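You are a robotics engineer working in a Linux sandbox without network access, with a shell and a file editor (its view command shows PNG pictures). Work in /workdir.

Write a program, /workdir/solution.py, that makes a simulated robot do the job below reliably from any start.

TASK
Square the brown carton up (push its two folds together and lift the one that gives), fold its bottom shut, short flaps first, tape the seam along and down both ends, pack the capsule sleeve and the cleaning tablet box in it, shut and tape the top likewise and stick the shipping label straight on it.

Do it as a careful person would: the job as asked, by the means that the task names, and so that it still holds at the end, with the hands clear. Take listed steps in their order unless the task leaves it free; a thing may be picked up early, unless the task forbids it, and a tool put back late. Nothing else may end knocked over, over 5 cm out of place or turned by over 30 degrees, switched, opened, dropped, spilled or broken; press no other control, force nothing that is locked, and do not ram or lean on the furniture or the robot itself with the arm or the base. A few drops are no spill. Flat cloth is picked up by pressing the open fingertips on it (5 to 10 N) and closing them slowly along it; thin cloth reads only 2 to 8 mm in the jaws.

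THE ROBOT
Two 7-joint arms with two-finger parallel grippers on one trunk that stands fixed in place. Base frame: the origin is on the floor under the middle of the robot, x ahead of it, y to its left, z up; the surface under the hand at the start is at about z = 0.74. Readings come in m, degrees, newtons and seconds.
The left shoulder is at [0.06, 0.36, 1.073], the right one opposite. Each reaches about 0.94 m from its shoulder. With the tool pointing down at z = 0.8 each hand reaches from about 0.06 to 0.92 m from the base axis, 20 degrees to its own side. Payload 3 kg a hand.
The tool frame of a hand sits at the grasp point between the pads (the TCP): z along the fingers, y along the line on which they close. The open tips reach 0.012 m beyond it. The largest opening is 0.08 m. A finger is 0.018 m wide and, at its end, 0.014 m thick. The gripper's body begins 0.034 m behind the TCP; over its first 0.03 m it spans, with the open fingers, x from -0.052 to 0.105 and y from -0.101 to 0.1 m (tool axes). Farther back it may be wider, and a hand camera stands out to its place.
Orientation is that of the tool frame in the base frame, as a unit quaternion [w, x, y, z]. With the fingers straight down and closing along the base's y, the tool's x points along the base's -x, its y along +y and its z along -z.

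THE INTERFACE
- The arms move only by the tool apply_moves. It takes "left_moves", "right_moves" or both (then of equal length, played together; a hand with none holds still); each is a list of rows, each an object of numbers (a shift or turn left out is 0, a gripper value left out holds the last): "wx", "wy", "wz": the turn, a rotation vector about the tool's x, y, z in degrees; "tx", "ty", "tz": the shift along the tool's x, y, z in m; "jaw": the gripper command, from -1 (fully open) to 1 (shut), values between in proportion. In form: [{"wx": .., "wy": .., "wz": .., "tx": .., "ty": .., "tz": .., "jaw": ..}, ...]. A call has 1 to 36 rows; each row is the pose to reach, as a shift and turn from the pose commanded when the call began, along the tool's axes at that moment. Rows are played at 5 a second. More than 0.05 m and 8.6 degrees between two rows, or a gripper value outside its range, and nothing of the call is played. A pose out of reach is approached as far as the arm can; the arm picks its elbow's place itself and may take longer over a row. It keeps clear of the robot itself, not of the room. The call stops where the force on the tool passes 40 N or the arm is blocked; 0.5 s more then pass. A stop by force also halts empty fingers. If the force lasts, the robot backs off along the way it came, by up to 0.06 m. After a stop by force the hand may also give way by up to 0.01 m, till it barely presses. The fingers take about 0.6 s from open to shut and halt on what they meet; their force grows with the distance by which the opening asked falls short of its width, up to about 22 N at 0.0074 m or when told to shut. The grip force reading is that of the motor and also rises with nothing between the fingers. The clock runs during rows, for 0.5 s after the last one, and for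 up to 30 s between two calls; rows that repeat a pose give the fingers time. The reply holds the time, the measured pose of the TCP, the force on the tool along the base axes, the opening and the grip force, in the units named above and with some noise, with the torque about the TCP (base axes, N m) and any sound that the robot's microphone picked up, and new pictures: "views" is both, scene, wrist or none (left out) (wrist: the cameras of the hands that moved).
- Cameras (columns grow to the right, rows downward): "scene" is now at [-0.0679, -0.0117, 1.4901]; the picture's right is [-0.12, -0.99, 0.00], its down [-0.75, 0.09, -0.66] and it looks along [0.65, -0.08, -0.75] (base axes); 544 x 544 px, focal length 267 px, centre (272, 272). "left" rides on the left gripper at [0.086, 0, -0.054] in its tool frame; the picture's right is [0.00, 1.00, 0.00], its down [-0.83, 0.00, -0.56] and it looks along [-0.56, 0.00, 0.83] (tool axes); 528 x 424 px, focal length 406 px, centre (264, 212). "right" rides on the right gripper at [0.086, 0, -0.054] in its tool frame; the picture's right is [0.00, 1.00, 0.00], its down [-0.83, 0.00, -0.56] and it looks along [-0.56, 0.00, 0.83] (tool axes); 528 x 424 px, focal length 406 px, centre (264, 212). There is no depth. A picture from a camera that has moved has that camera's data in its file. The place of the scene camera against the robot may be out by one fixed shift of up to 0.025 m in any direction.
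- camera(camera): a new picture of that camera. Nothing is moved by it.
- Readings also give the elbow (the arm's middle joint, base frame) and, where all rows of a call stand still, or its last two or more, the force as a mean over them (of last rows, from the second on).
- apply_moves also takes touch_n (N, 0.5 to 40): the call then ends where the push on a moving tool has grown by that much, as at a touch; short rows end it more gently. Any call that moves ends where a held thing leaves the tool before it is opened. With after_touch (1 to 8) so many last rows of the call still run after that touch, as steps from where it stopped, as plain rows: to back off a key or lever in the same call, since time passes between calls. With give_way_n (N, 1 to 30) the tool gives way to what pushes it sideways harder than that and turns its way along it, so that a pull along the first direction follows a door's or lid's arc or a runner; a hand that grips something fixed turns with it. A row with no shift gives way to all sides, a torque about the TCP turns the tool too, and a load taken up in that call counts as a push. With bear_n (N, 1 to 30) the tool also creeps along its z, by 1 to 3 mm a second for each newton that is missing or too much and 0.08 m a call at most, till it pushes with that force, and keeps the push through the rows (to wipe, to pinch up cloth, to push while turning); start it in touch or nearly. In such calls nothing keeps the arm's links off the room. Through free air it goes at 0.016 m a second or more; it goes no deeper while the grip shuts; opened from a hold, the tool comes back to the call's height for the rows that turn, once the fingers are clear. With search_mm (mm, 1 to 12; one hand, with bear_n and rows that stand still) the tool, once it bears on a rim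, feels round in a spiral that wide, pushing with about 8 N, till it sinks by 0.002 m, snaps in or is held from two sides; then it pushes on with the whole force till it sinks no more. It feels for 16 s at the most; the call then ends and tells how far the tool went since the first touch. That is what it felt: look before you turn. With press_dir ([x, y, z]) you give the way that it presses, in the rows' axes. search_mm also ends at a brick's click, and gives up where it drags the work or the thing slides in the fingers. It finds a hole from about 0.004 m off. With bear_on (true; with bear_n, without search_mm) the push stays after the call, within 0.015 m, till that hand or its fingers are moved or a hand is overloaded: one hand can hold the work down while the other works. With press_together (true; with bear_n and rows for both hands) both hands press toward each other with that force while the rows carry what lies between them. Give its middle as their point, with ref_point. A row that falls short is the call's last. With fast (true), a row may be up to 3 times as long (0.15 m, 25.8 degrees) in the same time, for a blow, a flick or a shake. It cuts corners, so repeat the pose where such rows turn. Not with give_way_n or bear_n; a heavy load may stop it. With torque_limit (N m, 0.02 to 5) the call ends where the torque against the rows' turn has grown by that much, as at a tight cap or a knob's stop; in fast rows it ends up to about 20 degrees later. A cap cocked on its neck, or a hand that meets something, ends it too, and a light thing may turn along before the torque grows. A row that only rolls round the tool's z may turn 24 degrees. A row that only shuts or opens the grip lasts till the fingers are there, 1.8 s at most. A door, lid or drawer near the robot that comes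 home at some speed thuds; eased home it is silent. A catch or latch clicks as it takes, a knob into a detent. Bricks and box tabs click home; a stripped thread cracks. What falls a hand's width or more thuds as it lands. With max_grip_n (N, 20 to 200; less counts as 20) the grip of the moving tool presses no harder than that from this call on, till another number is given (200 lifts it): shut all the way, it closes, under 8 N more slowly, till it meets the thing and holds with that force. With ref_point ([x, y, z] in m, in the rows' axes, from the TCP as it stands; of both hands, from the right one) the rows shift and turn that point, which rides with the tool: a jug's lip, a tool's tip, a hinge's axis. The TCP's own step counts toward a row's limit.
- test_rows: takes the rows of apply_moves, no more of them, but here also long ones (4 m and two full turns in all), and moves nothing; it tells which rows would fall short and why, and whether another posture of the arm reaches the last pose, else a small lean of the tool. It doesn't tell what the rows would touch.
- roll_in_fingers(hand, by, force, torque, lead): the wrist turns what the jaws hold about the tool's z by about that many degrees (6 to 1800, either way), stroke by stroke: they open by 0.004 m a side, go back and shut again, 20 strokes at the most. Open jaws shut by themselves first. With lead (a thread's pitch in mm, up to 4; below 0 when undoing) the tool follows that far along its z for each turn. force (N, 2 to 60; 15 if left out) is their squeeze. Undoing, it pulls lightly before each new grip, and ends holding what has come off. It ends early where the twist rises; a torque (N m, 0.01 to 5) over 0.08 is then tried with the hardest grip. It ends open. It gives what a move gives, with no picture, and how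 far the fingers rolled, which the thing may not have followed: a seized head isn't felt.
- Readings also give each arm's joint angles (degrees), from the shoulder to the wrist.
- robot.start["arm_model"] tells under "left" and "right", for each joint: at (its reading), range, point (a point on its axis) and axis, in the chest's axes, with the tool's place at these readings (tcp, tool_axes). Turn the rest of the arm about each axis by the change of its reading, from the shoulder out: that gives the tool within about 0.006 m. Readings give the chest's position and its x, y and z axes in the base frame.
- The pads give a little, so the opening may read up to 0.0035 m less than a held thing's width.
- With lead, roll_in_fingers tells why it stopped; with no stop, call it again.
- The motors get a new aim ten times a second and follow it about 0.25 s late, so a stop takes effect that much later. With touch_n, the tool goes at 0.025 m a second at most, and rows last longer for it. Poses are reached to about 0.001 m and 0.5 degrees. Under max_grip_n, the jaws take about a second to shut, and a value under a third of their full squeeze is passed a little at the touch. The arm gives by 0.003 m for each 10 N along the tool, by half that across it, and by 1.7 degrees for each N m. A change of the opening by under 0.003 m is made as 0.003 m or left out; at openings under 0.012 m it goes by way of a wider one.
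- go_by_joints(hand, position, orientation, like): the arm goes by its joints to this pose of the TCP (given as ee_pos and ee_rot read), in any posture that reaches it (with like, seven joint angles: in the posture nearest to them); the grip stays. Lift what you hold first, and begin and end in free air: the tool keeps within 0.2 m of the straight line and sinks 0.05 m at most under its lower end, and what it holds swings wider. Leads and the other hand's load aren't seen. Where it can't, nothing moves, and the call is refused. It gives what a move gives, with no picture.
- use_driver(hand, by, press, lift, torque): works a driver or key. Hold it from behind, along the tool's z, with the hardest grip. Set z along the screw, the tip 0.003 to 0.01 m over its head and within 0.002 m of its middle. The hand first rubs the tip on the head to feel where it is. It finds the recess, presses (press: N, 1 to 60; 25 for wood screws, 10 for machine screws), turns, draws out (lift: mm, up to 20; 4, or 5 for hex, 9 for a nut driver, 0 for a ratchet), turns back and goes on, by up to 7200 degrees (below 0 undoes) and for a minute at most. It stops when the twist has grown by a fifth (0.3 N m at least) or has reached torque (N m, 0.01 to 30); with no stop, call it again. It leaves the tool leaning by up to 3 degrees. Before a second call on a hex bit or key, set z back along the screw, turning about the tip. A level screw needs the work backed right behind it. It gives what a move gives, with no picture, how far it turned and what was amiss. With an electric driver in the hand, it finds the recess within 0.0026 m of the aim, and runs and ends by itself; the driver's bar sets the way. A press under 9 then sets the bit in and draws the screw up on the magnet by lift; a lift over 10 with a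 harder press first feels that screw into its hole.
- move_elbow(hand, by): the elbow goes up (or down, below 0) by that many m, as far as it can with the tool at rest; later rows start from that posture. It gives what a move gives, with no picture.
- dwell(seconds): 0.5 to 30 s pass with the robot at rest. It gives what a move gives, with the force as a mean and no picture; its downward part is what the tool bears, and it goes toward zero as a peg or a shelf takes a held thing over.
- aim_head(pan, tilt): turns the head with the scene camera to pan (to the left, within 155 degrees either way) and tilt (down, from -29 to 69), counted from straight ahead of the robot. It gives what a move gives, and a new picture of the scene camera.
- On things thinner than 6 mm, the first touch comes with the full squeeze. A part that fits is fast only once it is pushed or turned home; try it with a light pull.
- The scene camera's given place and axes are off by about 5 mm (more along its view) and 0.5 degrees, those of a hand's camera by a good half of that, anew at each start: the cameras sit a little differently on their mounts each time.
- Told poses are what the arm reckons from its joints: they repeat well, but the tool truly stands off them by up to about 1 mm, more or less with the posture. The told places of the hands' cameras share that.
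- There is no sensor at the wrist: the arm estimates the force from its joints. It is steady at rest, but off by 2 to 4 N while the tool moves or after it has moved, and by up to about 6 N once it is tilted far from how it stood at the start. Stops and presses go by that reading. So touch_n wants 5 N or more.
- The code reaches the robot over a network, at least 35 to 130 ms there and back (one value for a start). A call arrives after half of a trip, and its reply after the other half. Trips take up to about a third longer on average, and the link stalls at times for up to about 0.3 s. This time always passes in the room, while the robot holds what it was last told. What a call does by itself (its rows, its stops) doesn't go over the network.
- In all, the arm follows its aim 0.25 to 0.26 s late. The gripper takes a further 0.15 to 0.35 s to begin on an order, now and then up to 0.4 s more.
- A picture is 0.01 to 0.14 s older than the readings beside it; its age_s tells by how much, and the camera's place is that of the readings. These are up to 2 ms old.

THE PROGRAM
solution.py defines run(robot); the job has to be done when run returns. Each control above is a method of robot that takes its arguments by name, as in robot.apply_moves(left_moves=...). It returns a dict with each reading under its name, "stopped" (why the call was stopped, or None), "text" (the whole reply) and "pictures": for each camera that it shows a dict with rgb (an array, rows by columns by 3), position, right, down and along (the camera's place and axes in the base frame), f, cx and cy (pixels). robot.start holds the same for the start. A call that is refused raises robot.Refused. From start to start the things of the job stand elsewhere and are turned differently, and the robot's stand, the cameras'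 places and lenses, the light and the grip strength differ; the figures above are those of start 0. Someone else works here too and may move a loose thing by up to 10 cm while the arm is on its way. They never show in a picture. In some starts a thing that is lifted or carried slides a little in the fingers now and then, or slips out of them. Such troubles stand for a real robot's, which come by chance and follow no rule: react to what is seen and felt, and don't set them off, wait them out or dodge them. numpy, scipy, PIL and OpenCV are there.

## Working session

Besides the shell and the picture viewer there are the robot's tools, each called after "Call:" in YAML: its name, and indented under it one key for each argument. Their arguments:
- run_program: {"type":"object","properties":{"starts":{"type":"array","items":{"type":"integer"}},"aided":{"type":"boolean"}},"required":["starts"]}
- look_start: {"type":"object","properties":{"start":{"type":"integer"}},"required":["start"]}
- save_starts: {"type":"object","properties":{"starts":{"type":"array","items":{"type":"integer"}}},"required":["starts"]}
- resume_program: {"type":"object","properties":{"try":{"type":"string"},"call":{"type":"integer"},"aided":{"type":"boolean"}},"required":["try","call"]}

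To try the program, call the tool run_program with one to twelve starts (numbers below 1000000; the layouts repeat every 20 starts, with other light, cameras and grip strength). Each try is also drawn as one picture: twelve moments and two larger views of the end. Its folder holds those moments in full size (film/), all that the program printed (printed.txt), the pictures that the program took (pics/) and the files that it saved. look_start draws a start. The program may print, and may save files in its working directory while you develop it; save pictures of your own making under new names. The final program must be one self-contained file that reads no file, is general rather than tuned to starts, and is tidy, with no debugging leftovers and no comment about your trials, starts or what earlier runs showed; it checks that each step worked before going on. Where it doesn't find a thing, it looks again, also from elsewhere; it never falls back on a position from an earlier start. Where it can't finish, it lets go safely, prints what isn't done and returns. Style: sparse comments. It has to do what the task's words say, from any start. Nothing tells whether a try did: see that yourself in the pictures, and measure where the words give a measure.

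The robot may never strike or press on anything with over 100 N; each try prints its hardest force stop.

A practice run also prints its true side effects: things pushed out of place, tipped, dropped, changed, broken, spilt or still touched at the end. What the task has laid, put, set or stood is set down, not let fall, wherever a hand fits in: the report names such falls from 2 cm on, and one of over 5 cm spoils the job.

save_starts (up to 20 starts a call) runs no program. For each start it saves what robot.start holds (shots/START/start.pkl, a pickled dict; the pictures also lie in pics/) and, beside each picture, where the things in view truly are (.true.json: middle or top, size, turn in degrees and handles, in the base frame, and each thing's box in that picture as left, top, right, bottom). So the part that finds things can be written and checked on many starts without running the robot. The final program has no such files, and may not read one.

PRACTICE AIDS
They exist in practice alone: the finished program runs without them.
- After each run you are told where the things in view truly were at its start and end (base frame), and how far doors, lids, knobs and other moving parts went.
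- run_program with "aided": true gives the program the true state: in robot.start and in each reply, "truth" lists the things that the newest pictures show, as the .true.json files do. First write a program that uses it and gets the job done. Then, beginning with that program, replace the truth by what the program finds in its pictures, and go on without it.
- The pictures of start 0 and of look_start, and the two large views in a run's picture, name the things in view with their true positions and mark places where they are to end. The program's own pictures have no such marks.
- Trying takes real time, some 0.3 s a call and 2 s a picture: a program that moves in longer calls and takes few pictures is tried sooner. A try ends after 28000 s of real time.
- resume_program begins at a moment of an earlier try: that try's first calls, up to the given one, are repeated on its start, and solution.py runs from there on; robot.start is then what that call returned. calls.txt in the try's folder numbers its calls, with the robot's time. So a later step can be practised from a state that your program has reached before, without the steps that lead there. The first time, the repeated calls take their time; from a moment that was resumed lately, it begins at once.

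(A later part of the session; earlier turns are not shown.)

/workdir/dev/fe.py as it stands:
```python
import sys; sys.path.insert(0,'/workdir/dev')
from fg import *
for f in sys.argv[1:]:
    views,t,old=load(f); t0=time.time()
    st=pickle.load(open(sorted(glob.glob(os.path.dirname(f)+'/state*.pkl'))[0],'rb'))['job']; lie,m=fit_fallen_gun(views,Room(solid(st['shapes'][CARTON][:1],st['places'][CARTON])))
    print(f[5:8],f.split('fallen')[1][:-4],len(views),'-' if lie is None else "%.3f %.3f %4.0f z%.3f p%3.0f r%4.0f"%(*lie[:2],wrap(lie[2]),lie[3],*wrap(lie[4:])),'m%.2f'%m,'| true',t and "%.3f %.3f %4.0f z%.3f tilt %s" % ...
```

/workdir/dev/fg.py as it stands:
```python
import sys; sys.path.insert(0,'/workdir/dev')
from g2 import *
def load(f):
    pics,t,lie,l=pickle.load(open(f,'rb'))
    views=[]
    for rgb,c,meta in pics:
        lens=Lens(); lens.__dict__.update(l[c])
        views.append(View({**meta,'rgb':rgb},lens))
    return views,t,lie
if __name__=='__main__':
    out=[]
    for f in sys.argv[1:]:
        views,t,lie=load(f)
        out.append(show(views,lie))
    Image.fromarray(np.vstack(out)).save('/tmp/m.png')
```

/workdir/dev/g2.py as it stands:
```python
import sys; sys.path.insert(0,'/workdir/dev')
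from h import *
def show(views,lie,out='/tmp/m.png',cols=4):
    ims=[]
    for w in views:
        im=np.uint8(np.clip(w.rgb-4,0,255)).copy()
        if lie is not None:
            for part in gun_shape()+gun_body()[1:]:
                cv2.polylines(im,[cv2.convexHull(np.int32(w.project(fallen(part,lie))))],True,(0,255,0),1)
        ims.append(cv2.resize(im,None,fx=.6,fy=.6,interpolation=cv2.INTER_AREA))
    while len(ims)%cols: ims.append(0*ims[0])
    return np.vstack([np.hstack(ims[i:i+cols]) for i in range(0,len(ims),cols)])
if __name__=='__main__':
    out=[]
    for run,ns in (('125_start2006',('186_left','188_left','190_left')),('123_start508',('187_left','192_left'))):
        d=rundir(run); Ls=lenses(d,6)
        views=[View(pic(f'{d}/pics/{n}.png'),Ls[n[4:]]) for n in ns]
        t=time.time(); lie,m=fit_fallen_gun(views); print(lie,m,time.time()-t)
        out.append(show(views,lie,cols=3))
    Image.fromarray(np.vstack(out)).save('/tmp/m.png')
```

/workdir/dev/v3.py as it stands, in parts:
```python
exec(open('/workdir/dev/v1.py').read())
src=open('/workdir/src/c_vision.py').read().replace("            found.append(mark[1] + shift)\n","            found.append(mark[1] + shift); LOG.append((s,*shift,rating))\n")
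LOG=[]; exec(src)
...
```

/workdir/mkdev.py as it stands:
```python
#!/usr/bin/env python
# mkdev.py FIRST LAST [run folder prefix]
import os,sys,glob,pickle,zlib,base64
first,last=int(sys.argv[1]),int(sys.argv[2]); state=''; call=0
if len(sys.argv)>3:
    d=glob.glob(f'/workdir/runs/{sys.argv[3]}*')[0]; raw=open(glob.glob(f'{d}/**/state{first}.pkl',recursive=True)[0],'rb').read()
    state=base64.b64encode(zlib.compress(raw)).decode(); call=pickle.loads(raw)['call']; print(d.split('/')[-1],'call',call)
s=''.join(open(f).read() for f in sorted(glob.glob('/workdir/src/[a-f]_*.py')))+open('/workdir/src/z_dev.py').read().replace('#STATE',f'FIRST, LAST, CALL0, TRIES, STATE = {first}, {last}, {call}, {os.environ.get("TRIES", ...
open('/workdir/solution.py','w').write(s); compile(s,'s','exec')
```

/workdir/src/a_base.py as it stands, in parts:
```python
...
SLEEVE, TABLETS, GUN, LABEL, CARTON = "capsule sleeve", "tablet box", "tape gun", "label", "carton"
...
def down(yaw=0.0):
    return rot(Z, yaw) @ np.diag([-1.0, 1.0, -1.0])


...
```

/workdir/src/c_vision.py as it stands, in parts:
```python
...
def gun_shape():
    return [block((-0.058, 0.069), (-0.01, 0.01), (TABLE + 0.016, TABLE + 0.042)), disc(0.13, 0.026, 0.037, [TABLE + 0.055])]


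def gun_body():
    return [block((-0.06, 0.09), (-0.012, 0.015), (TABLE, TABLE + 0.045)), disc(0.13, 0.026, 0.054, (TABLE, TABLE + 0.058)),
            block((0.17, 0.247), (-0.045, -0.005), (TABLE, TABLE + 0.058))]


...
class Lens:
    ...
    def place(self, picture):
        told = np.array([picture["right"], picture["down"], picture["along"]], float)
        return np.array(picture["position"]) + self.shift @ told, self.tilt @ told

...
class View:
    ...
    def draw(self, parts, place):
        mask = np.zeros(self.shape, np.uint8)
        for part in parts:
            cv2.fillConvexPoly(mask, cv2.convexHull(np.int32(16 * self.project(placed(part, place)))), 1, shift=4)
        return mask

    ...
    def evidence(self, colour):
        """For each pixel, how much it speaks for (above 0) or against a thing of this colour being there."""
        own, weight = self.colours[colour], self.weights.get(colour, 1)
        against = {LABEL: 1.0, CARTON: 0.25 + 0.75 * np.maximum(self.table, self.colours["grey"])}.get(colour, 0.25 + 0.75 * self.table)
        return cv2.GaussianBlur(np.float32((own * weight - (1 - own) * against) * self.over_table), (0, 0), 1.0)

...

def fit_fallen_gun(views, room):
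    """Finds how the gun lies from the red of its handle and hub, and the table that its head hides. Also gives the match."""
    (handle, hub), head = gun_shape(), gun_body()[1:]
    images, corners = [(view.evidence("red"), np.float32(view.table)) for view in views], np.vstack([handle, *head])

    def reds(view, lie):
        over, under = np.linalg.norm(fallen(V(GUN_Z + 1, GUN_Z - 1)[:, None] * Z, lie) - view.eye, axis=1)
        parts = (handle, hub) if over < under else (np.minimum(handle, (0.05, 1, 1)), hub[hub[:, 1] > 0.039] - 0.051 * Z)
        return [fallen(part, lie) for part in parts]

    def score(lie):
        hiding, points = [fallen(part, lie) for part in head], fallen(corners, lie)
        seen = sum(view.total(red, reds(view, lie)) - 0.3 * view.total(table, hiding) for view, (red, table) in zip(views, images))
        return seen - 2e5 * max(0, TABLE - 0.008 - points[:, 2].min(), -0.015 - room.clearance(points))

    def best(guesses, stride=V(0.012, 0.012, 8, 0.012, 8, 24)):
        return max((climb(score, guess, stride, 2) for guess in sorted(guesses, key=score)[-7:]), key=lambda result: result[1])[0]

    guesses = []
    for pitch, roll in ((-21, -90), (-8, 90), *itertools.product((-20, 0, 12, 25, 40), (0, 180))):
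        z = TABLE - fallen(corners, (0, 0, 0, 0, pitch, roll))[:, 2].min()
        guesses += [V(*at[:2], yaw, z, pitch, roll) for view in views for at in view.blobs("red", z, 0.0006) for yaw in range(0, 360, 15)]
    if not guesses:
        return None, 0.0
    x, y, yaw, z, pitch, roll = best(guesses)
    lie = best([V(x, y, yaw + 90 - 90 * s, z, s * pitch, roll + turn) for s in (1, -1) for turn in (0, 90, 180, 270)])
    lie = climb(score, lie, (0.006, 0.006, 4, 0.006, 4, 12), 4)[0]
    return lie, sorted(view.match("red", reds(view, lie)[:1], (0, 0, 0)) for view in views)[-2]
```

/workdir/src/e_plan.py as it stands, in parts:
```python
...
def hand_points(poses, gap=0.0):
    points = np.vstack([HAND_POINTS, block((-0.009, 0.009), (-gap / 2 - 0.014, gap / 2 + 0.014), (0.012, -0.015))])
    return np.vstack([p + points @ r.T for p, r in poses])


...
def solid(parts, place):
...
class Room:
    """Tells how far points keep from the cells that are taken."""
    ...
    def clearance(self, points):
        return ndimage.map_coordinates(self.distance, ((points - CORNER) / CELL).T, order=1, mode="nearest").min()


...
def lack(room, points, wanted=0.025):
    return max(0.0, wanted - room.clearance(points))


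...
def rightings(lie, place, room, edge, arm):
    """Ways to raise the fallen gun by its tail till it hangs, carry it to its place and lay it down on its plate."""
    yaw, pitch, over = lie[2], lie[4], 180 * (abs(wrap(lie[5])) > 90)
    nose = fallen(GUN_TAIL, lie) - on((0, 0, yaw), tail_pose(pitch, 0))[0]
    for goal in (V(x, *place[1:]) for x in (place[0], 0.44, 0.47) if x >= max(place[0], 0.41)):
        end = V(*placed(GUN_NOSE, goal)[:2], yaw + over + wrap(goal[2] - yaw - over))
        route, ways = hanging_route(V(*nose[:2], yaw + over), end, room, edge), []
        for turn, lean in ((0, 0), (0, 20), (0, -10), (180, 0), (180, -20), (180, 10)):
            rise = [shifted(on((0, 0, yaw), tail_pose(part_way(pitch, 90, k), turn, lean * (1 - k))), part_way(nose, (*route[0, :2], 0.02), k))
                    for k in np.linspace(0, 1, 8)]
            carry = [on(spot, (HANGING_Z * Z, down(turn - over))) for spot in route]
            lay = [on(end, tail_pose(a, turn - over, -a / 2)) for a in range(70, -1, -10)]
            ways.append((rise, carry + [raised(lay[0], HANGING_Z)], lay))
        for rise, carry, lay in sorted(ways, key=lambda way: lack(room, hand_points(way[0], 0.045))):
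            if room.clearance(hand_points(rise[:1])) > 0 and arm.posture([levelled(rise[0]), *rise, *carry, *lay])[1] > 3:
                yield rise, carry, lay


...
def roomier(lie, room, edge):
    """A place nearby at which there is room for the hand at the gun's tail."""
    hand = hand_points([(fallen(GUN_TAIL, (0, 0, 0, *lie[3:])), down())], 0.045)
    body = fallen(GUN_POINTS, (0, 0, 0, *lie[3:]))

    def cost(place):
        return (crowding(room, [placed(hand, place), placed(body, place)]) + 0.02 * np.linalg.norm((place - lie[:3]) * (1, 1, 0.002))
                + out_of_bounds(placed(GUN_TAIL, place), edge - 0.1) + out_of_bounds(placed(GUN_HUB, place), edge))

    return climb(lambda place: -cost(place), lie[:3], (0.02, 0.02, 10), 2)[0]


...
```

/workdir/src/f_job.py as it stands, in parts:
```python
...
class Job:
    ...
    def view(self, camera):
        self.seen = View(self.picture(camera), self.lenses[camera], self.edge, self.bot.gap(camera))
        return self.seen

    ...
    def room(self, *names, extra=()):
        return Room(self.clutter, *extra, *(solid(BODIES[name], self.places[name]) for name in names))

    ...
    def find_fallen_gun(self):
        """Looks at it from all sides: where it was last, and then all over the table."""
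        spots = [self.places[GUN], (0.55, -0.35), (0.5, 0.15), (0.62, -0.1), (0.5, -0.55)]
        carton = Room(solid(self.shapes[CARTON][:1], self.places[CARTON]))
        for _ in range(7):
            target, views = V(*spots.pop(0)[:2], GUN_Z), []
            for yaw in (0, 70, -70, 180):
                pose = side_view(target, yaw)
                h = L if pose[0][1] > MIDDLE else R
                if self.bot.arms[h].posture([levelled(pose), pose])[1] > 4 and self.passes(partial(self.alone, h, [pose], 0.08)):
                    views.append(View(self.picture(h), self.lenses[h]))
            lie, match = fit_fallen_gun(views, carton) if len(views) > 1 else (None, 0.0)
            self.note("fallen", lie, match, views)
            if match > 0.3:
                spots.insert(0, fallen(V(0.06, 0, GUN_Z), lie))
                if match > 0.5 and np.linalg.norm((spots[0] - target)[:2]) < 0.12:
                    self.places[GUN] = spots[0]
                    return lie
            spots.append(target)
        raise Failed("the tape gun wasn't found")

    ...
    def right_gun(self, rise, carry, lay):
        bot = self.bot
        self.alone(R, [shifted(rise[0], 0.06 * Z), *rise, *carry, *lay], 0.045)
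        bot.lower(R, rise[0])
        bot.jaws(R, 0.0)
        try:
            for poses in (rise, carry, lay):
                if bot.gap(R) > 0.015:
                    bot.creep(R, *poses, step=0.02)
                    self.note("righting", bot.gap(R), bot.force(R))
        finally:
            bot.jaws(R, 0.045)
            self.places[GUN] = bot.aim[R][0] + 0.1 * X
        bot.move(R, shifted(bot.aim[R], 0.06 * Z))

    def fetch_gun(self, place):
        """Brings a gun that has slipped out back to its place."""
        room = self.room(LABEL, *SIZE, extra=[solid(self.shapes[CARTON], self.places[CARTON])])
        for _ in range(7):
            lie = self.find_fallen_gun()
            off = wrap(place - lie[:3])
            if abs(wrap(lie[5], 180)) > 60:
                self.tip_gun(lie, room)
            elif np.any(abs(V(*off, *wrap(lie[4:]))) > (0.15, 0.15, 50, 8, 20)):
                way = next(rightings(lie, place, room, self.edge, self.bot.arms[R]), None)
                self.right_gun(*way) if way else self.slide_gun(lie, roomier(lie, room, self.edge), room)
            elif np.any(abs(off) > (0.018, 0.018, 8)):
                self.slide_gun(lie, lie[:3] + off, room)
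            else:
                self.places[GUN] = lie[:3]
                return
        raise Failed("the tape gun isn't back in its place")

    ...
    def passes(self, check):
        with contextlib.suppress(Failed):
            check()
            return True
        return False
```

```bash
cd /workdir && python - <<'EOF'
p='src/c_vision.py'; s=open(p).read()
s=s.replace('''def fit_fallen_gun(views, room):''','''def fit_fallen_gun(views, carton, place):''')
s=s.replace('''    (handle, hub), head = gun_shape(), gun_body()[1:]
    images, corners = [(view.evidence("red"), np.float32(view.table)) for view in views], np.vstack([handle, *head])
''','''    (handle, hub), head, room = gun_shape(), gun_body()[1:], Room(solid(carton[:1], place))
    images = [(np.maximum(view.evidence("red"), np.float32(view.draw(carton, place)) - 1), np.float32(view.table)) for view in views]
    corners = np.vstack([handle, *head])
''')
open(p,'w').write(s)
p='src/f_job.py'; s=open(p).read()
s=s.replace('''        carton = Room(solid(self.shapes[CARTON][:1], self.places[CARTON]))
''','').replace("fit_fallen_gun(views, carton) if","fit_fallen_gun(views, self.shapes[CARTON], self.places[CARTON]) if")
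s=s.replace("*rise, *carry, *lay], 0.045)","*rise, *carry, *lay], 0.056)")
open(p,'w').write(s)
p='src/e_plan.py'; s=open(p).read()
s=s.replace("lack(room, hand_points(way[0], 0.045))","lack(room, hand_points(way[0], 0.056))").replace("down())], 0.045)","down())], 0.056)")
open(p,'w').write(s)
p='dev/fe.py'; s=open(p).read()
s=s.replace("Room(solid(st['shapes'][CARTON][:1],st['places'][CARTON]))","st['shapes'][CARTON],st['places'][CARTON]")
open(p,'w').write(s)
EOF
python dev/fe.py runs/131_start2019/fallen{147,317,410,431}.pkl runs/128_start2019/fallen{146,152,330}.pkl runs/127_start2019/fallen{212,242}.pkl; ./mkdev.py 6 7 125_start2006
```

```text
131 147 4 0.502 -0.341   81 z0.772 p-19 r -90 m0.79 | true 0.501 -0.340   81 z0.772 tilt 90 3.7s
131 317 4 0.409 -0.249 -144 z0.767 p  0 r-180 m0.76 | true 0.409 -0.237   36 z0.761 tilt 175 3.8s
131 410 4 0.556 -0.096    4 z0.808 p -4 r -90 m0.59 | true 0.551 -0.093    4 z0.807 tilt 90 3.8s
131 431 4 0.556 -0.091    1 z0.778 p-16 r -84 m0.57 | true 0.550 -0.088    2 z0.772 tilt 90 3.3s
128 146 4 0.680 -0.295  144 z0.773 p-19 r -87 m0.76 | true 0.681 -0.295  145 z0.772 tilt 90 4.0s
128 152 3 0.674 -0.294  142 z0.778 p-16 r -84 m0.76 | true 0.681 -0.295  145 z0.772 tilt 90 3.0s
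128 330 4 0.625 -0.269  166 z0.772 p-18 r -84 m0.80 | true 0.625 -0.267  168 z0.772 tilt 90 4.3s
127 212 4 0.514 -0.381   75 z0.772 p-20 r -90 m0.71 | true 0.516 -0.380   77 z0.772 tilt 90 4.0s
127 242 4 0.500 -0.377   75 z0.772 p-20 r -88 m0.86 | true 0.500 -0.376   75 z0.772 tilt 90 4.3s
125_start2006 call 120
```

```bash
cd /workdir && python dev/fg.py runs/131_start2019/fallen317.pkl runs/131_start2019/fallen334.pkl
```

```text
(no output)
```

View /tmp/m.png

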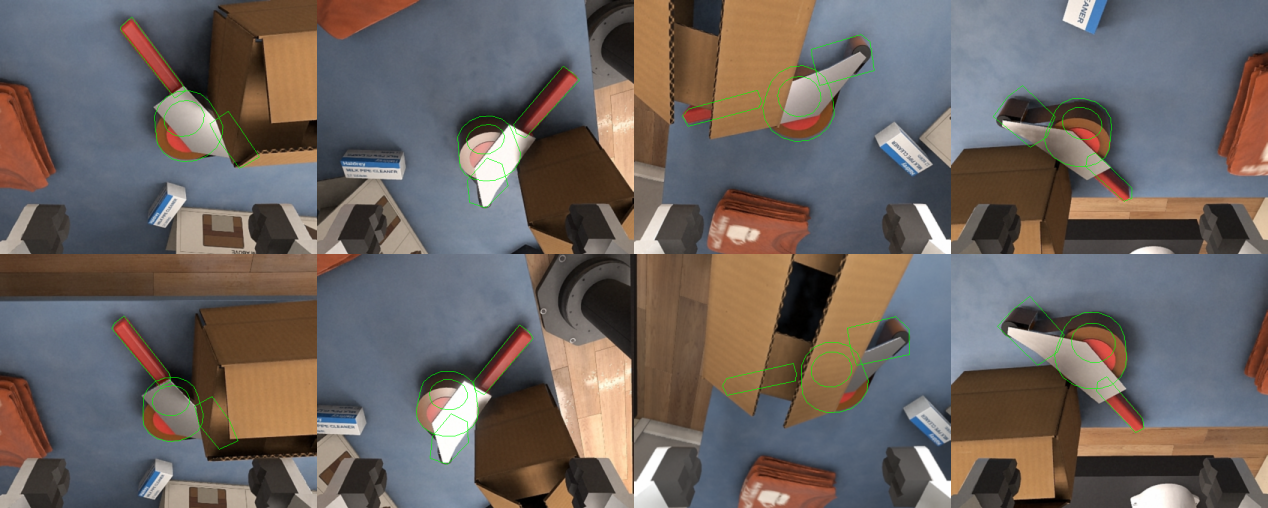

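```bash
cd /workdir && python - <<'EOF'
p='src/c_vision.py'; s=open(p).read()
s=s.replace('''def fit_fallen_gun(views, carton, place):''','''def fit_fallen_gun(views, carton, place, edge):''')
s=s.replace('''-0.015 - room.clearance(points))''','''-0.015 - room.clearance(points), edge + 0.02 - hiding[0][:, 0].mean())''')
open(p,'w').write(s)
p='src/f_job.py'; s=open(p).read()
s=s.replace("self.shapes[CARTON], self.places[CARTON]) if len","self.shapes[CARTON], self.places[CARTON], self.edge) if len")
s=s.replace('''        """Brings a gun that has slipped out back to its place."""
''','''        """Brings a gun that has slipped out back to its place."""
        self.passes(partial(self.locate, CARTON, self.shapes[CARTON].copy))
''')
open(p,'w').write(s)
p='dev/fe.py'; s=open(p).read()
s=s.replace("st['places'][CARTON]","st['places'][CARTON],st['edge']")
open(p,'w').write(s)
EOF
python dev/fe.py runs/131_start2019/fallen317.pkl; ./mkdev.py 6 7 125_start2006
```

```text
131 317 4 0.413 -0.247   38 z0.766 p -2 r 178 m0.85 | true 0.409 -0.237   36 z0.761 tilt 175 3.8s
125_start2006 call 120
```

Call:
resume_program:
  try: "125_start2006"
  call: 120
  aided: true

```text
start 2006: the program ran to its end; ended at 692 s after 153 calls; force stops 0; side effects: none; picture: runs/132_start2006/film.png
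truly, at the start (base frame, m): brown carton middle [0.398, -0.096, 0.742], turned -105.0 degrees; capsule sleeve middle [0.608, -0.056, 0.76], turned 70.0 degrees; brown carton inside top [0.355, -0.084, 0.813], turned -105.0 degrees; cleaning tablet box middle [0.575, -0.263, 0.757], turned -141.0 degrees; shipping label middle [0.416, 0.271, 0.815], turned -129.0 degrees; brown carton back top flap middle [0.444, -0.254, 0.751], turned to 0.0 degrees (shut 90.0, open 0.0); label feeder middle [0.437, 0.255, 0.777], turned -129.0 degrees; red tape gun middle [0.584, -0.427, 0.769], turned 0.0 degrees; brown carton back wall middle [0.361, -0.231, 0.751], turned to 178.0 degrees (shut 90.0, open 0.0); brown carton front top flap middle [0.481, -0.119, 0.742], turned to 0.0 degrees (shut 90.0, open 0.0); brown carton left top flap middle [0.485, -0.089, 0.748], turned to 0.0 degrees (shut 90.0, open 0.0); long dark post middle [0.565, 0.405, 0.832], turned -90.0 degrees; brown carton left wall middle [0.406, -0.067, 0.748], turned to 2.0 degrees (shut 90.0, open 0.0); brown carton back bottom flap middle [0.277, -0.208, 0.751], turned to 0.0 degrees (shut 90.0, open 0.0); brown carton left bottom flap middle [0.326, -0.045, 0.748], turned to 0.0 degrees (shut 90.0, open 0.0); leaflet middle [0.81, -0.038, 0.873], turned -94.0 degrees
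truly, at the end (base frame, m): brown carton middle [0.357, -0.124, 0.861], turned -92.0 degrees; capsule sleeve middle [0.599, 0.245, 0.76], turned 25.0 degrees; brown carton inside top [0.428, -0.126, 0.906], turned -92.0 degrees; cleaning tablet box middle [0.342, -0.439, 0.757], turned -149.0 degrees; shipping label middle [0.416, 0.271, 0.815], turned -129.0 degrees; brown carton right bottom flap middle [0.428, -0.195, 0.908], turned to 90.3 degrees (shut 90.0, open 0.0); brown carton left bottom flap middle [0.429, -0.063, 0.906], turned to 94.1 degrees (shut 90.0, open 0.0); brown carton right wall middle [0.426, -0.231, 0.861], turned to 87.4 degrees (shut 90.0, open 0.0); brown carton left wall middle [0.431, -0.027, 0.861], turned to 87.4 degrees (shut 90.0, open 0.0); brown carton back bottom flap middle [0.464, -0.133, 0.912], turned to 90.3 degrees (shut 90.0, open 0.0); brown carton front bottom flap middle [0.392, -0.125, 0.912], turned to 90.4 degrees (shut 90.0, open 0.0); brown carton right top flap middle [0.425, -0.231, 0.779], turned to 0.0 degrees (shut 90.0, open 0.0); brown carton left top flap middle [0.431, -0.027, 0.779], turned to -0.0 degrees (shut 90.0, open 0.0); brown carton back wall middle [0.5, -0.134, 0.861], turned to 92.6 degrees (shut 90.0, open 0.0); brown carton back top flap middle [0.5, -0.134, 0.775], turned to 0.8 degrees (shut 90.0, open 0.0); brown carton front top flap middle [0.357, -0.124, 0.775], turned to 0.6 degrees (shut 90.0, open 0.0)
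truly, parts that move: brown carton back top flap turns from 90 (shut) to 0 (open) degrees: 0 at the start, 0 to 1.5 on the way, 0.8 at the end; brown carton back wall turns from 90 (shut) to 0 (open) degrees: 178 at the start, 48.3 to 178 on the way, 92.6 at the end; brown carton front top flap turns from 90 (shut) to 0 (open) degrees: 0 at the start, 0 to 1.4 on the way, 0.6 at the end; brown carton left top flap turns from 90 (shut) to 0 (open) degrees: 0 at the start, 0 to 0 on the way, -0 at the end; brown carton left wall turns from 90 (shut) to 0 (open) degrees: 2 at the start, 2 to 131.7 on the way, 87.4 at the end; brown carton back bottom flap turns from 90 (shut) to 0 (open) degrees: 0 at the start, 0 to 90.4 on the way, 90.3 at the end; brown carton left bottom flap turns from 90 (shut) to 0 (open) degrees: 0 at the start, 0 to 155.1 on the way, 94.1 at the end; brown carton front bottom flap turns from 90 (shut) to 0 (open) degrees: 0 at the start, 0 to 90.4 on the way, 90.4 at the end
 90 26 -31 122 33 10 -15] [-1 -1 9] 0.1000
  confirm tap [-3 0 0] 0.8845
  ! 138 heard: thud
  ! 138 stopped in row 19 (right hand): the held thing left the tool; the commanded pose is now the measured
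  SLID 138 gun [-39.  17.  12.] [-240.   64.  196.] 11.0 175
Trouble in the step 'tape the bottom': the arm was stopped: stopped in row 19 (right hand): the held thing left the tool; the commanded pose is now the measured one
  TROUBLE c138 ['tape', 'move', 'move_all', 'play', 'take']
[(array([ 0.432, -0.181,  0.932]), [90.1, 25.8, -31.9, 121.3, 32.5, 10.3, -13.9]), (array([0.472, 0.051, 1.077]), [22.2, 38.7, 16.0, 68.8, 27.0, 118.6, 46.3])]
  car 0.429 -0.118 [1.4] m0.93 err 0 2 -0.0 bb53 bt1 bw93 lb94 lw87
  fallen 165 0.337 0.127 7 z0.756 p-4 r174 m0.70 4 | true 0.335 0.130 7 z0.761 tilt 176
  ! 167 stopped in row 17 (left hand): the force on the tool changed by as much as was asked; the commanded 
  MOVED gun calls 167 168 t438 [0.429 0.125 0.769] [0.428 0.099 0.769] tcp 0.06>0.06
  fallen 177 0.333 0.123 -4 z0.763 p-2 r176 m0.89 3 | true 0.333 0.122 -3 z0.761 tilt 176
  MOVED gun calls 184 185 t483 [0.425 0.1   0.767] [0.624 0.087 0.915] tcp 0.13>0.14
  righting 0.0220 [ 0 0 -4]
  MOVED gun calls 185 186 t491 [0.624 0.087 0.915] [ 0.605 -0.156  0.957] tcp 0.14>0.14
  MOVED gun calls 186 187 t496 [ 0.605 -0.156  0.957] [ 0.675 -0.426  0.953] tcp 0.14>0.14
  righting 0.0220 [ 1 -1 -6]
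  MOVED gun calls 187 188 t501 [ 0.675 -0.426  0.953] [ 0.594 -0.426  0.77 ] tcp 0.14>0.14
  righting 0.0220 [ 1. -1. 0.]
  fallen 203 0.496 -0.442 0 z0.770 p1 r0 m0.89 4 | true 0.500 -0.443 0 z0.769 tilt 0
  car 0.416 -0.113 [ 7.8 85.  50. ] m0.92 err 1 2 -0.1 bb53 bw93 lb94 lw87
  confirm car [ 0 -7 1] 0.8419
  car 0.429 -0.128 [-1.7 85.  50. ] m0.92 err 0 2 0.2 bb53 bw93 lb94 lw87
  tap 0.497 -0.442 [-0.3] m0.90 err -3 1 -0.3 
  confirm car [1 5 0] 0.6837
  hold [ 94 28 -35 121 37 11 -16] [ 0 2 11] 0.0000
  confirm tap [-2 0 0] 0.8583
  gun [ 15 45 28 73 29 121 53] 24.3000
  roll [ 2 2 -6] heard: rip, rip
  roll [ 2 -2 -6] heard: rip
  roll [ 1 -2 -3] 
  slid -0.0002 9.4000
  roll [ 1 -1 12] heard: rip, rip, rip
  roll [ 1 -1 2] heard: rip, rip, rip, rip
  hold2 [-2 2 12]
  SLID 256 gun [-39.  18.  12.] [-40.  13.  12.] 87.0 91
  roll [ 1 -9 -4] heard: rip
  roll [ 2 -8 -4] heard: rip
  roll [ 2 -2 -5] heard: snap
  SLID 259 gun [-40.  13.  12.] [-39.  18.  12.] 86.0 89
  car 0.430 -0.128 [-1.7 90.  90. ] m0.94 err 2 1 -0.0 bb90 bw93 lb94 lw87
  tails [0.636 0.329]
END 7
```

```bash
cd /workdir && rm -rf src_ctx15a && cp -r src src_ctx15a && ./mkdev.py 6 7 123_start508
```

```text
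123_start508 call 122
```

Call:
resume_program:
  try: "123_start508"
  call: 122
  aided: true

```text
start 508: the program ran to its end; ended at 836 s after 210 calls; force stops 0; side effects: none; picture: runs/133_start508/film.png
truly, at the start (base frame, m): capsule sleeve middle [0.59, 0.075, 0.76], turned 122.0 degrees; brown carton inside top [0.362, 0.035, 0.813], turned -99.0 degrees; cleaning tablet box middle [0.684, -0.083, 0.757], turned 78.0 degrees; shipping label middle [0.585, 0.302, 0.815], turned -95.0 degrees; label feeder middle [0.611, 0.3, 0.777], turned -95.0 degrees; long dark post middle [0.615, 0.505, 0.832], turned -90.0 degrees; brown carton back top flap middle [0.47, -0.123, 0.751], turned to 0.0 degrees (shut 90.0, open 0.0); long dark post middle [0.615, 0.555, 0.832], turned -90.0 degrees; red tape gun middle [0.546, -0.328, 0.769], turned 4.0 degrees; brown carton back wall middle [0.385, -0.11, 0.751], turned to 178.0 degrees (shut 90.0, open 0.0); brown carton left top flap middle [0.492, 0.046, 0.748], turned to 0.0 degrees (shut 90.0, open 0.0); brown carton left wall middle [0.411, 0.058, 0.748], turned to 2.0 degrees (shut 90.0, open 0.0); brown carton front top flap middle [0.491, 0.016, 0.742], turned to 0.0 degrees (shut 90.0, open 0.0); short pale post middle [0.615, 0.605, 0.818], turned -90.0 degrees; brown carton left bottom flap middle [0.329, 0.071, 0.748], turned to 0.0 degrees (shut 90.0, open 0.0); brown carton back bottom flap middle [0.3, -0.097, 0.751], turned to 0.0 degrees (shut 90.0, open 0.0)
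truly, at the end (base frame, m): brown carton middle [0.347, -0.037, 0.861], turned -97.0 degrees; capsule sleeve middle [0.381, 0.42, 0.76], turned 120.0 degrees; brown carton inside top [0.418, -0.046, 0.906], turned -97.0 degrees; cleaning tablet box middle [0.706, -0.02, 0.757], turned 102.0 degrees; shipping label middle [0.585, 0.302, 0.815], turned -95.0 degrees; brown carton left bottom flap middle [0.425, 0.017, 0.908], turned to 90.3 degrees (shut 90.0, open 0.0); brown carton right bottom flap middle [0.411, -0.114, 0.908], turned to 91.0 degrees (shut 90.0, open 0.0); brown carton left wall middle [0.43, 0.053, 0.861], turned to 87.4 degrees (shut 90.0, open 0.0); brown carton right wall middle [0.405, -0.15, 0.861], turned to 87.4 degrees (shut 90.0, open 0.0); brown carton back bottom flap middle [0.453, -0.056, 0.912], turned to 90.4 degrees (shut 90.0, open 0.0); brown carton front bottom flap middle [0.382, -0.041, 0.912], turned to 90.3 degrees (shut 90.0, open 0.0); brown carton left top flap middle [0.43, 0.053, 0.779], turned to -0.0 degrees (shut 90.0, open 0.0); brown carton right top flap middle [0.405, -0.149, 0.779], turned to 1.3 degrees (shut 90.0, open 0.0); brown carton back wall middle [0.489, -0.06, 0.861], turned to 92.6 degrees (shut 90.0, open 0.0); brown carton back top flap middle [0.488, -0.06, 0.775], turned to 1.2 degrees (shut 90.0, open 0.0); brown carton front top flap middle [0.347, -0.037, 0.775], turned to 0.6 degrees (shut 90.0, open 0.0)
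truly, parts that move: brown carton back top flap turns from 90 (shut) to 0 (open) degrees: 0 at the start, 0 to 1.4 on the way, 1.2 at the end; brown carton back wall turns from 90 (shut) to 0 (open) degrees: 178 at the start, 47.7 to 178 on the way, 92.6 at the end; brown carton left top flap turns from 90 (shut) to 0 (open) degrees: 0 at the start, 0 to 0 on the way, -0 at the end; brown carton left wall turns from 90 (shut) to 0 (open) degrees: 2 at the start, 2 to 132.3 on the way, 87.4 at the end; brown carton front top flap turns from 90 (shut) to 0 (open) degrees: 0 at the start, 0 to 1.4 on the way, 0.6 at the end; brown carton left bottom flap turns from 90 (shut) to 0 (open) degrees: 0 at the start, 0 to 149 on the way, 90.3 at the end; brown carton back bottom flap turns from 90 (shut) to 0 (open) degrees: 0 at the start, 0 to 90.4 on the way, 90.4 at the end; brown carton front bottom flap turns from 90 (shut) to 0 (open) degrees: 0 at the start, 0 to 90.3 on the way, 90.3 at the end
3 -0.083  0.906] [ 0.704 -0.176  0.769] tcp 0.14>0.34
Trouble in the step 'tape the bottom': the arm was stopped: stopped in row 29 (right hand): the held thing left the tool; the commanded pose is now the measured one
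  TROUBLE c188 ['recover', 'fetch_gun', 'right_gun', 'creep', 'play', 'take']
[(array([0.38, 0.36, 1.06]), [16.0, -43.1, -15.0, 157.9, -11.1, 64.5, 9.6]), (array([ 0.691, -0.315,  1.077]), [-17.7, 16.1, 24.5, 97.9, -6.9, 67.9, -146.3])]
  car 0.409 -0.027 [-9.] m0.90 err 2 1 0.0 bb53 bw93 lb90 lw87
  fallen 201 0.779 -0.118 -154 z0.771 p1 r-2 m0.75 3 | true 0.780 -0.119 -154 z0.769 tilt 0
  fallen 208 0.777 -0.116 -152 z0.768 p0 r0 m0.56 3 | true 0.780 -0.119 -154 z0.769 tilt 0
  ! 211 stopped in row 17 (right hand): the force on the tool changed by as much as was asked; the commanded
  MOVED gun calls 211 212 t549 [ 0.704 -0.175  0.769] [ 0.625 -0.275  0.769] tcp 0.05>0.05
  fallen 220 0.699 -0.217 -153 z0.770 p0 r0 m0.90 3 | true 0.701 -0.218 -154 z0.769 tilt 0
  fallen 234 0.700 -0.217 -153 z0.770 p1 r0 m0.91 4 | true 0.701 -0.218 -154 z0.769 tilt 0
  MOVED gun calls 240 241 t626 [ 0.625 -0.275  0.769] [ 0.434 -0.372  0.922] tcp 0.13>0.14
  righting 0.0221 [ 0 -1 -4]
  MOVED gun calls 241 242 t634 [ 0.434 -0.372  0.922] [ 0.734 -0.313  0.961] tcp 0.14>0.14
  MOVED gun calls 242 243 t636 [ 0.734 -0.313  0.961] [ 0.665 -0.318  0.96 ] tcp 0.14>0.14
  righting 0.0221 [ 1 0 -4]
  MOVED gun calls 243 244 t641 [ 0.665 -0.318  0.96 ] [ 0.559 -0.326  0.772] tcp 0.14>0.14
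  righting 0.0221 [-2 0 6]
  fallen 260 0.463 -0.351 6 z0.769 p1 r2 m0.92 4 | true 0.464 -0.351 5 z0.769 tilt 0
  car 0.409 -0.027 [-9.5 85.  50. ] m0.92 err 2 1 -0.5 bb53 bw93 lb90 lw87
  confirm car [-3 -8 0] 0.8337
  car 0.419 -0.049 [-7.6 85.  50. ] m0.92 err 1 1 -0.0 bb53 bw93 lb90 lw87
  tap 0.463 -0.351 [5.2] m0.85 err -1 0 0.2 
  confirm car [1 6 1] 0.6327
  hold [ 63 13 -8 138 15  1 -12] [ 1 -1 10] 0.0000
  confirm tap [ 0.   0.  -0.375] 0.8031
  gun [ 16 57 38 59 28 116 66] 24.8000
  roll [ 0 4 -4] heard: rip, rip
  roll [-1 0 -5] heard: rip
  roll [-1 0 -5] 
  slid -0.0002 11.2000
  roll [-1 3 14] heard: rip, rip
  roll [-1 0 3] heard: rip, rip, rip, rip
  hold2 [ 0 1 17]
  roll [-2 -8 -4] heard: rip
  SLID 312 gun [-37.  17.  12.] [-40.  14.  11.] 81.0 90
  roll [-2 -6 -3] heard: rip
  roll [-3 0 -4] heard: snap
  SLID 315 gun [-40.  14.  11.] [-38.  17.  13.] 5.0 1
  car 0.419 -0.049 [-7.7 90.  90. ] m0.92 err 2 -0 -0.7 bb90 bw93 lb90 lw87
  tails [0.458 0.401]
END 7
```

```bash
cd /workdir && grep -v "  J " runs/133_start508/log.txt | head -24 | cut -c1-190; sed -n 180,190p runs/133_start508/calls.txt | cut -c1-200;  tail -n +1 runs/133_start508/calls.txt | grep -n "^18[5-9]" | cut -c1-300
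```

```text
6 tape the bottom t0 c122
  tap 0.452 -0.352 [4.5] m0.85 err -2 0 0.5 
  confirm car [-1 6 1] 0.6888
  hold [ 62 13 -8 138 16  1 -13] [ 0 -2 9] 0.1000
  confirm tap [-2 0 0] 0.8492
  ! 142 stopped in row 8 (right hand): the held thing left the tool; the commanded pose is now the measured 
  MOVED tab calls 141 142 t365 [ 0.621 -0.121  0.757] [ 0.632 -0.101  0.757] tcp 0.26>0.27
  SLID 142 gun [-37.  17.  13.] [-116.   53.  275.] 4.0 176
  TROUBLE c142 ['tape', 'move', 'move_all', 'play', 'take']
[(array([ 0.421, -0.099,  0.931]), [62.4, 12.4, -8.2, 138.0, 15.6, 1.4, -12.7]), (array([ 0.516, -0.256,  1.065]), [-9.0, 3.3, 18.7, 113.2, 6.9, 90.2, 15.7])]
  car 0.423 -0.036 [-4.] m0.92 err 1 1 -0.0 bb53 bw93 lb90 lw87
  fallen 168 0.403 -0.190 4 z0.762 p-2 r177 m0.87 4 | true 0.404 -0.190 4 z0.761 tilt 176
  ! 170 stopped in row 17 (right hand): the force on the tool changed by as much as was asked; the commanded
  MOVED carton calls 170 171 t429 [ 0.351 -0.029  0.861] [ 0.338 -0.016  0.861] tcp 0.26>0.23
  MOVED tab calls 170 171 t429 [ 0.632 -0.101  0.757] [ 0.64  -0.063  0.757] tcp 0.15>0.18
  MOVED gun calls 170 171 t429 [ 0.497 -0.201  0.769] [ 0.474 -0.182  0.769] tcp 0.05>0.05
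  fallen 182 0.385 -0.211 30 z0.765 p0 r-180 m0.84 4 | true 0.382 -0.214 30 z0.765 tilt 178
  MOVED tab calls 185 186 t476 [ 0.64  -0.063  0.757] [ 0.706 -0.02   0.757] tcp 0.33>0.31
  MOVED gun calls 185 186 t476 [ 0.471 -0.182  0.768] [ 0.643 -0.083  0.906] tcp 0.13>0.14
  righting 0.0221 [-1 0 -2]
  ! 187 stopped in row 29 (right hand): the held thing left the tool; the commanded pose is now the measured
  MOVED gun calls 186 187 t482 [ 0.643 -0.083  0.906] [ 0.704 -0.176  0.769] tcp 0.14>0.34
  TROUBLE c188 ['recover', 'fetch_gun', 'right_gun', 'creep', 'play', 'take']
[(array([0.38, 0.36, 1.06]), [16.0, -43.1, -15.0, 157.9, -11.1, 64.5, 9.6]), (array([ 0.691, -0.315,  1.077]), [-17.7, 16.1, 24.5, 97.9, -6.9, 67.9, -146.3])]
180 448.6 s apply_moves
181 454.5 s apply_moves
182 454.6 s camera
183 464.7 s apply_moves
184 467.7 s apply_moves
185 470.1 s apply_moves
186 476.3 s apply_moves
187 482.5 s apply_moves
188 484.7 s apply_moves
189 484.8 s camera
190 490.1 s apply_moves
185:185 470.1 s apply_moves
186:186 476.3 s apply_moves
187:187 482.5 s apply_moves
188:188 484.7 s apply_moves
189:189 484.8 s camera
```

```bash
cd /workdir
./mkdev.py 0 16
```

```text
(no output)
```

Call:
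run_program:
  starts: [600,601,602,603,604,605,606,607,608,609]
  aided: true

```text
start 600: the program ran to its end; ended at 955 s after 363 calls; force stops 0; side effects: capsule sleeve was let fall 2 cm into its place; cleaning tablet box was let fall 2 cm into its place; picture: runs/134_start600/film.png
truly, at the start (base frame, m): capsule sleeve middle [0.685, -0.079, 0.76], turned 74.0 degrees; brown carton inside top [0.386, -0.099, 0.813], turned -95.0 degrees; cleaning tablet box middle [0.661, -0.279, 0.757], turned -146.0 degrees; shipping label middle [0.53, 0.156, 0.815], turned -104.0 degrees; label feeder middle [0.555, 0.15, 0.777], turned -104.0 degrees; long dark post middle [0.615, 0.355, 0.832], turned -90.0 degrees; red tape gun middle [0.566, -0.469, 0.769], turned -1.0 degrees; brown carton right top flap middle [0.498, -0.279, 0.744], turned to -0.0 degrees (shut 90.0, open 0.0); long dark post middle [0.615, 0.405, 0.832], turned -90.0 degrees; brown carton back top flap middle [0.504, -0.25, 0.751], turned to 0.0 degrees (shut 90.0, open 0.0); brown carton back wall middle [0.418, -0.242, 0.751], turned to 178.0 degrees (shut 90.0, open 0.0); brass thumb nut middle [0.535, 0.36, 0.75], turned -90.0 degrees; brown carton left top flap middle [0.515, -0.08, 0.748], turned to 0.0 degrees (shut 90.0, open 0.0); brown carton left wall middle [0.433, -0.073, 0.748], turned to 2.0 degrees (shut 90.0, open 0.0); brown carton front top flap middle [0.516, -0.11, 0.742], turned to 0.0 degrees (shut 90.0, open 0.0); short pale post middle [0.615, 0.455, 0.818], turned -90.0 degrees
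truly, at the end (base frame, m): brown carton middle [0.508, -0.158, 0.792], turned -90.0 degrees; shipping label middle [0.462, -0.157, 0.845], turned 1.0 degrees; long dark post middle [0.615, 0.355, 0.832], turned -90.0 degrees; brown carton right top flap middle [0.436, -0.225, 0.839], turned to 90.0 degrees (shut 90.0, open 0.0); long dark post middle [0.615, 0.405, 0.832], turned -90.0 degrees; pale shelf middle [0.42, 0.47, 0.745], turned -90.0 degrees; brown carton right wall middle [0.436, -0.261, 0.792], turned to 89.8 degrees (shut 90.0, open 0.0); brass thumb nut middle [0.535, 0.36, 0.75], turned -90.0 degrees; brass thumb nut middle [0.535, 0.415, 0.75], turned -90.0 degrees; short pale post middle [0.615, 0.455, 0.818], turned -90.0 degrees; red tape gun middle [0.569, -0.472, 0.769], turned -1.0 degrees; brown carton back top flap middle [0.399, -0.159, 0.843], turned to 90.3 degrees (shut 90.0, open 0.0); short pale post middle [0.615, 0.505, 0.818], turned -90.0 degrees; folded orange t-shirt middle [0.521, -0.685, 0.791], turned -90.0 degrees; brown carton front top flap middle [0.472, -0.159, 0.843], turned to 90.3 degrees (shut 90.0, open 0.0); post rack middle [0.615, 0.43, 0.758], turned -90.0 degrees
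truly, parts that move: brown carton right top flap turns from 90 (shut) to 0 (open) degrees: -0 at the start, -0.5 to 90 on the way, 90 at the end; brown carton back top flap turns from 90 (shut) to 0 (open) degrees: 0 at the start, -111.4 to 90.3 on the way, 90.3 at the end; brown carton back wall turns from 90 (shut) to 0 (open) degrees: 178 at the start, 47.9 to 178 on the way, 90.2 at the end; brown carton left top flap turns from 90 (shut) to 0 (open) degrees: 0 at the start, 0 to 135.4 on the way, 90 at the end; brown carton left wall turns from 90 (shut) to 0 (open) degrees: 2 at the start, 2 to 132.2 on the way, 89.8 at the end; brown carton front top flap turns from 90 (shut) to 0 (open) degrees: 0 at the start, -111.8 to 90.3 on the way, 90.3 at the end; brown carton back bottom flap turns from 90 (shut) to 0 (open) degrees: 0 at the start, 0 to 90.4 on the way, 90 at the end; brown carton left bottom flap turns from 90 (shut) to 0 (open) degrees: 0 at the start, 0 to 151 on the way, 89.7 at the end
END 16

start 601: the program ran to its end; ended at 1011 s after 394 calls; force stops 0; side effects: capsule sleeve was let fall 2 cm into its place; picture: runs/134_start601/film.png
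truly, at the start (base frame, m): capsule sleeve middle [0.601, 0.11, 0.76], turned -64.0 degrees; brown carton inside top [0.351, 0.055, 0.813], turned -68.0 degrees; cleaning tablet box middle [0.61, -0.183, 0.757], turned -57.0 degrees; shipping label middle [0.474, 0.31, 0.815], turned -96.0 degrees; long dark post middle [0.565, 0.455, 0.832], turned -90.0 degrees; label feeder middle [0.5, 0.307, 0.777], turned -96.0 degrees; long dark post middle [0.565, 0.505, 0.832], turned -90.0 degrees; leaflet middle [0.801, -0.138, 0.873], turned -97.0 degrees; short pale post middle [0.565, 0.555, 0.818], turned -90.0 degrees; post rack middle [0.565, 0.53, 0.758], turned -90.0 degrees; brass thumb nut middle [0.485, 0.515, 0.75], turned -90.0 degrees; red tape gun middle [0.421, -0.337, 0.769], turned 2.0 degrees; short pale post middle [0.565, 0.605, 0.818], turned -90.0 degrees; brown carton left top flap middle [0.457, 0.131, 0.748], turned to 0.0 degrees (shut 90.0, open 0.0); brown carton back top flap middle [0.525, -0.025, 0.751], turned to 0.0 degrees (shut 90.0, open 0.0); brown carton back wall middle [0.445, -0.058, 0.751], turned to 178.0 degrees (shut 90.0, open 0.0)
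truly, at the end (base frame, m): brown carton middle [0.49, -0.053, 0.792], turned -92.0 degrees; shipping label middle [0.448, -0.048, 0.845], turned -2.0 degrees; long dark post middle [0.565, 0.455, 0.832], turned -90.0 degrees; folded orange t-shirt middle [0.472, -0.585, 0.791], turned -90.0 degrees; label feeder middle [0.5, 0.308, 0.777], turned -96.0 degrees; red tape gun middle [0.427, -0.339, 0.769], turned 4.0 degrees; long dark post middle [0.565, 0.505, 0.832], turned -90.0 degrees; folded orange t-shirt middle [0.472, -0.59, 0.771], turned -89.0 degrees; brass thumb nut middle [0.485, 0.46, 0.75], turned -90.0 degrees; folded orange t-shirt middle [0.471, -0.583, 0.75], turned -91.0 degrees; short pale post middle [0.565, 0.555, 0.818], turned -90.0 degrees; pale shelf middle [0.37, 0.57, 0.745], turned -90.0 degrees; post rack middle [0.565, 0.53, 0.758], turned -90.0 degrees; short pale post middle [0.565, 0.605, 0.818], turned -90.0 degrees; brown carton right wall middle [0.414, -0.152, 0.792], turned to 89.8 degrees (shut 90.0, open 0.0); brown carton left wall middle [0.422, 0.052, 0.792], turned to 89.8 degrees (shut 90.0, open 0.0)
truly, parts that move: brown carton left top flap turns from 90 (shut) to 0 (open) degrees: 0 at the start, 0 to 136 on the way, 90 at the end; brown carton back top flap turns from 90 (shut) to 0 (open) degrees: 0 at the start, -112.6 to 90.3 on the way, 90.3 at the end; brown carton back wall turns from 90 (shut) to 0 (open) degrees: 178 at the start, 47.4 to 178 on the way, 90.2 at the end; brown carton left wall turns from 90 (shut) to 0 (open) degrees: 2 at the start, 2 to 132.6 on the way, 89.8 at the end; brown carton left bottom flap turns from 90 (shut) to 0 (open) degrees: 0 at the start, 0 to 150.3 on the way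, 89.7 at the end; brown carton front bottom flap turns from 90 (shut) to 0 (open) degrees: 0 at the start, 0 to 90.4 on the way, 90 at the end; brown carton right bottom flap turns from 90 (shut) to 0 (open) degrees: -0 at the start, -0 to 91.8 on the way, 89.8 at the end; brown carton back bottom flap turns from 90 (shut) to 0 (open) degrees: 0 at the start, 0 to 90.4 on the way, 90 at the end
END 16

start 602: the program ran to its end; ended at 987 s after 479 calls; force stops 4, the hardest at 45 N; side effects: cleaning tablet box was let fall 2 cm into its place; picture: runs/134_start602/film.png
truly, at the start (base frame, m): brown carton middle [0.399, -0.198, 0.742], turned -83.0 degrees; capsule sleeve middle [0.585, -0.047, 0.76], turned -64.0 degrees; brown carton inside top [0.355, -0.203, 0.813], turned -83.0 degrees; cleaning tablet box middle [0.607, -0.299, 0.757], turned 63.0 degrees; shipping label middle [0.427, 0.176, 0.815], turned -120.0 degrees; brown carton back wall middle [0.416, -0.336, 0.751], turned to 178.0 degrees (shut 90.0, open 0.0); brown carton back top flap middle [0.501, -0.326, 0.751], turned to 0.0 degrees (shut 90.0, open 0.0); brown carton back bottom flap middle [0.33, -0.347, 0.751], turned to 0.0 degrees (shut 90.0, open 0.0); label feeder middle [0.449, 0.163, 0.777], turned -120.0 degrees; red tape gun middle [0.455, -0.5, 0.769], turned -1.0 degrees; brown carton front top flap middle [0.485, -0.187, 0.742], turned to 0.0 degrees (shut 90.0, open 0.0); brown carton left wall middle [0.395, -0.168, 0.748], turned to 2.0 degrees (shut 90.0, open 0.0); brown carton left top flap middle [0.477, -0.158, 0.748], turned to 0.0 degrees (shut 90.0, open 0.0); brown carton front bottom flap middle [0.313, -0.208, 0.742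], turned to 0.0 degrees (shut 90.0, open 0.0); brown carton left bottom flap middle [0.313, -0.178, 0.748], turned to 0.0 degrees (shut 90.0, open 0.0); long dark post middle [0.565, 0.305, 0.832], turned -90.0 degrees
truly, at the end (base frame, m): brown carton middle [0.54, -0.167, 0.794], turned -89.0 degrees; capsule sleeve middle [0.504, -0.193, 0.796], turned 91.0 degrees; brown carton inside top [0.468, -0.168, 0.748], turned -89.0 degrees; cleaning tablet box middle [0.443, -0.156, 0.765], turned -92.0 degrees; shipping label middle [0.427, 0.176, 0.815], turned -120.0 degrees; long dark post middle [0.565, 0.355, 0.832], turned -90.0 degrees; long dark post middle [0.565, 0.305, 0.832], turned -90.0 degrees; brown carton right top flap middle [0.468, -0.247, 0.867], turned to 40.8 degrees (shut 90.0, open 0.0); red tape gun middle [0.456, -0.499, 0.769], turned -1.0 degrees; short pale post middle [0.565, 0.405, 0.818], turned -90.0 degrees; pale shelf middle [0.37, 0.42, 0.745], turned -90.0 degrees; short pale post middle [0.565, 0.455, 0.818], turned -90.0 degrees; brass thumb nut middle [0.485, 0.365, 0.75], turned -90.0 degrees; brass thumb nut middle [0.485, 0.31, 0.75], turned -90.0 degrees; brown carton right wall middle [0.469, -0.27, 0.793], turned to 89.2 degrees (shut 90.0, open 0.0); brown carton back top flap middle [0.386, -0.17, 0.877], turned to -15.7 degrees (shut 90.0, open 0.0)
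truly, parts that move: brown carton back wall turns from 90 (shut) to 0 (open) degrees: 178 at the start, 47.6 to 178 on the way, 90.8 at the end; brown carton back top flap turns from 90 (shut) to 0 (open) degrees: 0 at the start, -111.9 to 3.1 on the way, -15.7 at the end; brown carton back bottom flap turns from 90 (shut) to 0 (open) degrees: 0 at the start, 0 to 90.4 on the way, 89.8 at the end; brown carton front top flap turns from 90 (shut) to 0 (open) degrees: 0 at the start, -110.4 to 4.2 on the way, -14.4 at the end; brown carton left wall turns from 90 (shut) to 0 (open) degrees: 2 at the start, 2 to 132.4 on the way, 89.2 at the end; brown carton left top flap turns from 90 (shut) to 0 (open) degrees: 0 at the start, 0 to 103.6 on the way, 57.8 at the end; brown carton front bottom flap turns from 90 (shut) to 0 (open) degrees: 0 at the start, 0 to 90.4 on the way, 89.5 at the end; brown carton left bottom flap turns from 90 (shut) to 0 (open) degrees: 0 at the start, 0 to 149.8 on the way, 89.6 at the end
se is now the measured one
  TROUBLE c301 ['fold_long_flaps', 'bend', 'both', 'both', 'play', 'take']
  car 0.471 -0.169 [ 0.3 85.   0. ] m0.58 err 3 -1 -0.2 bb90 bt-16 bw91 lb90 lt58 lw89
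  car 0.449 -0.170 [ 1. 85.  0.] m0.57 err -19 -2 0.4 bb90 bt-16 bw91 lb90 lt58 lw89
  car 0.471 -0.169 [ 1.1 85.   0. ] m0.60 err 3 -0 0.6 bt-16 bw91 lb90 lt58 lw89
  car 0.450 -0.170 [ 1.3 85.   0. ] m0.59 err -18 -2 0.7 bb90 bt-16 bw91 lb90 lt58 lw89
  car 0.471 -0.169 [ 0.6 85.   0. ] m0.58 err 3 -1 0.1 bb90 bt-16 bw91 lb90 lt58 lw89
Trouble in the step 'fold the top's long flaps': the carton wasn't found
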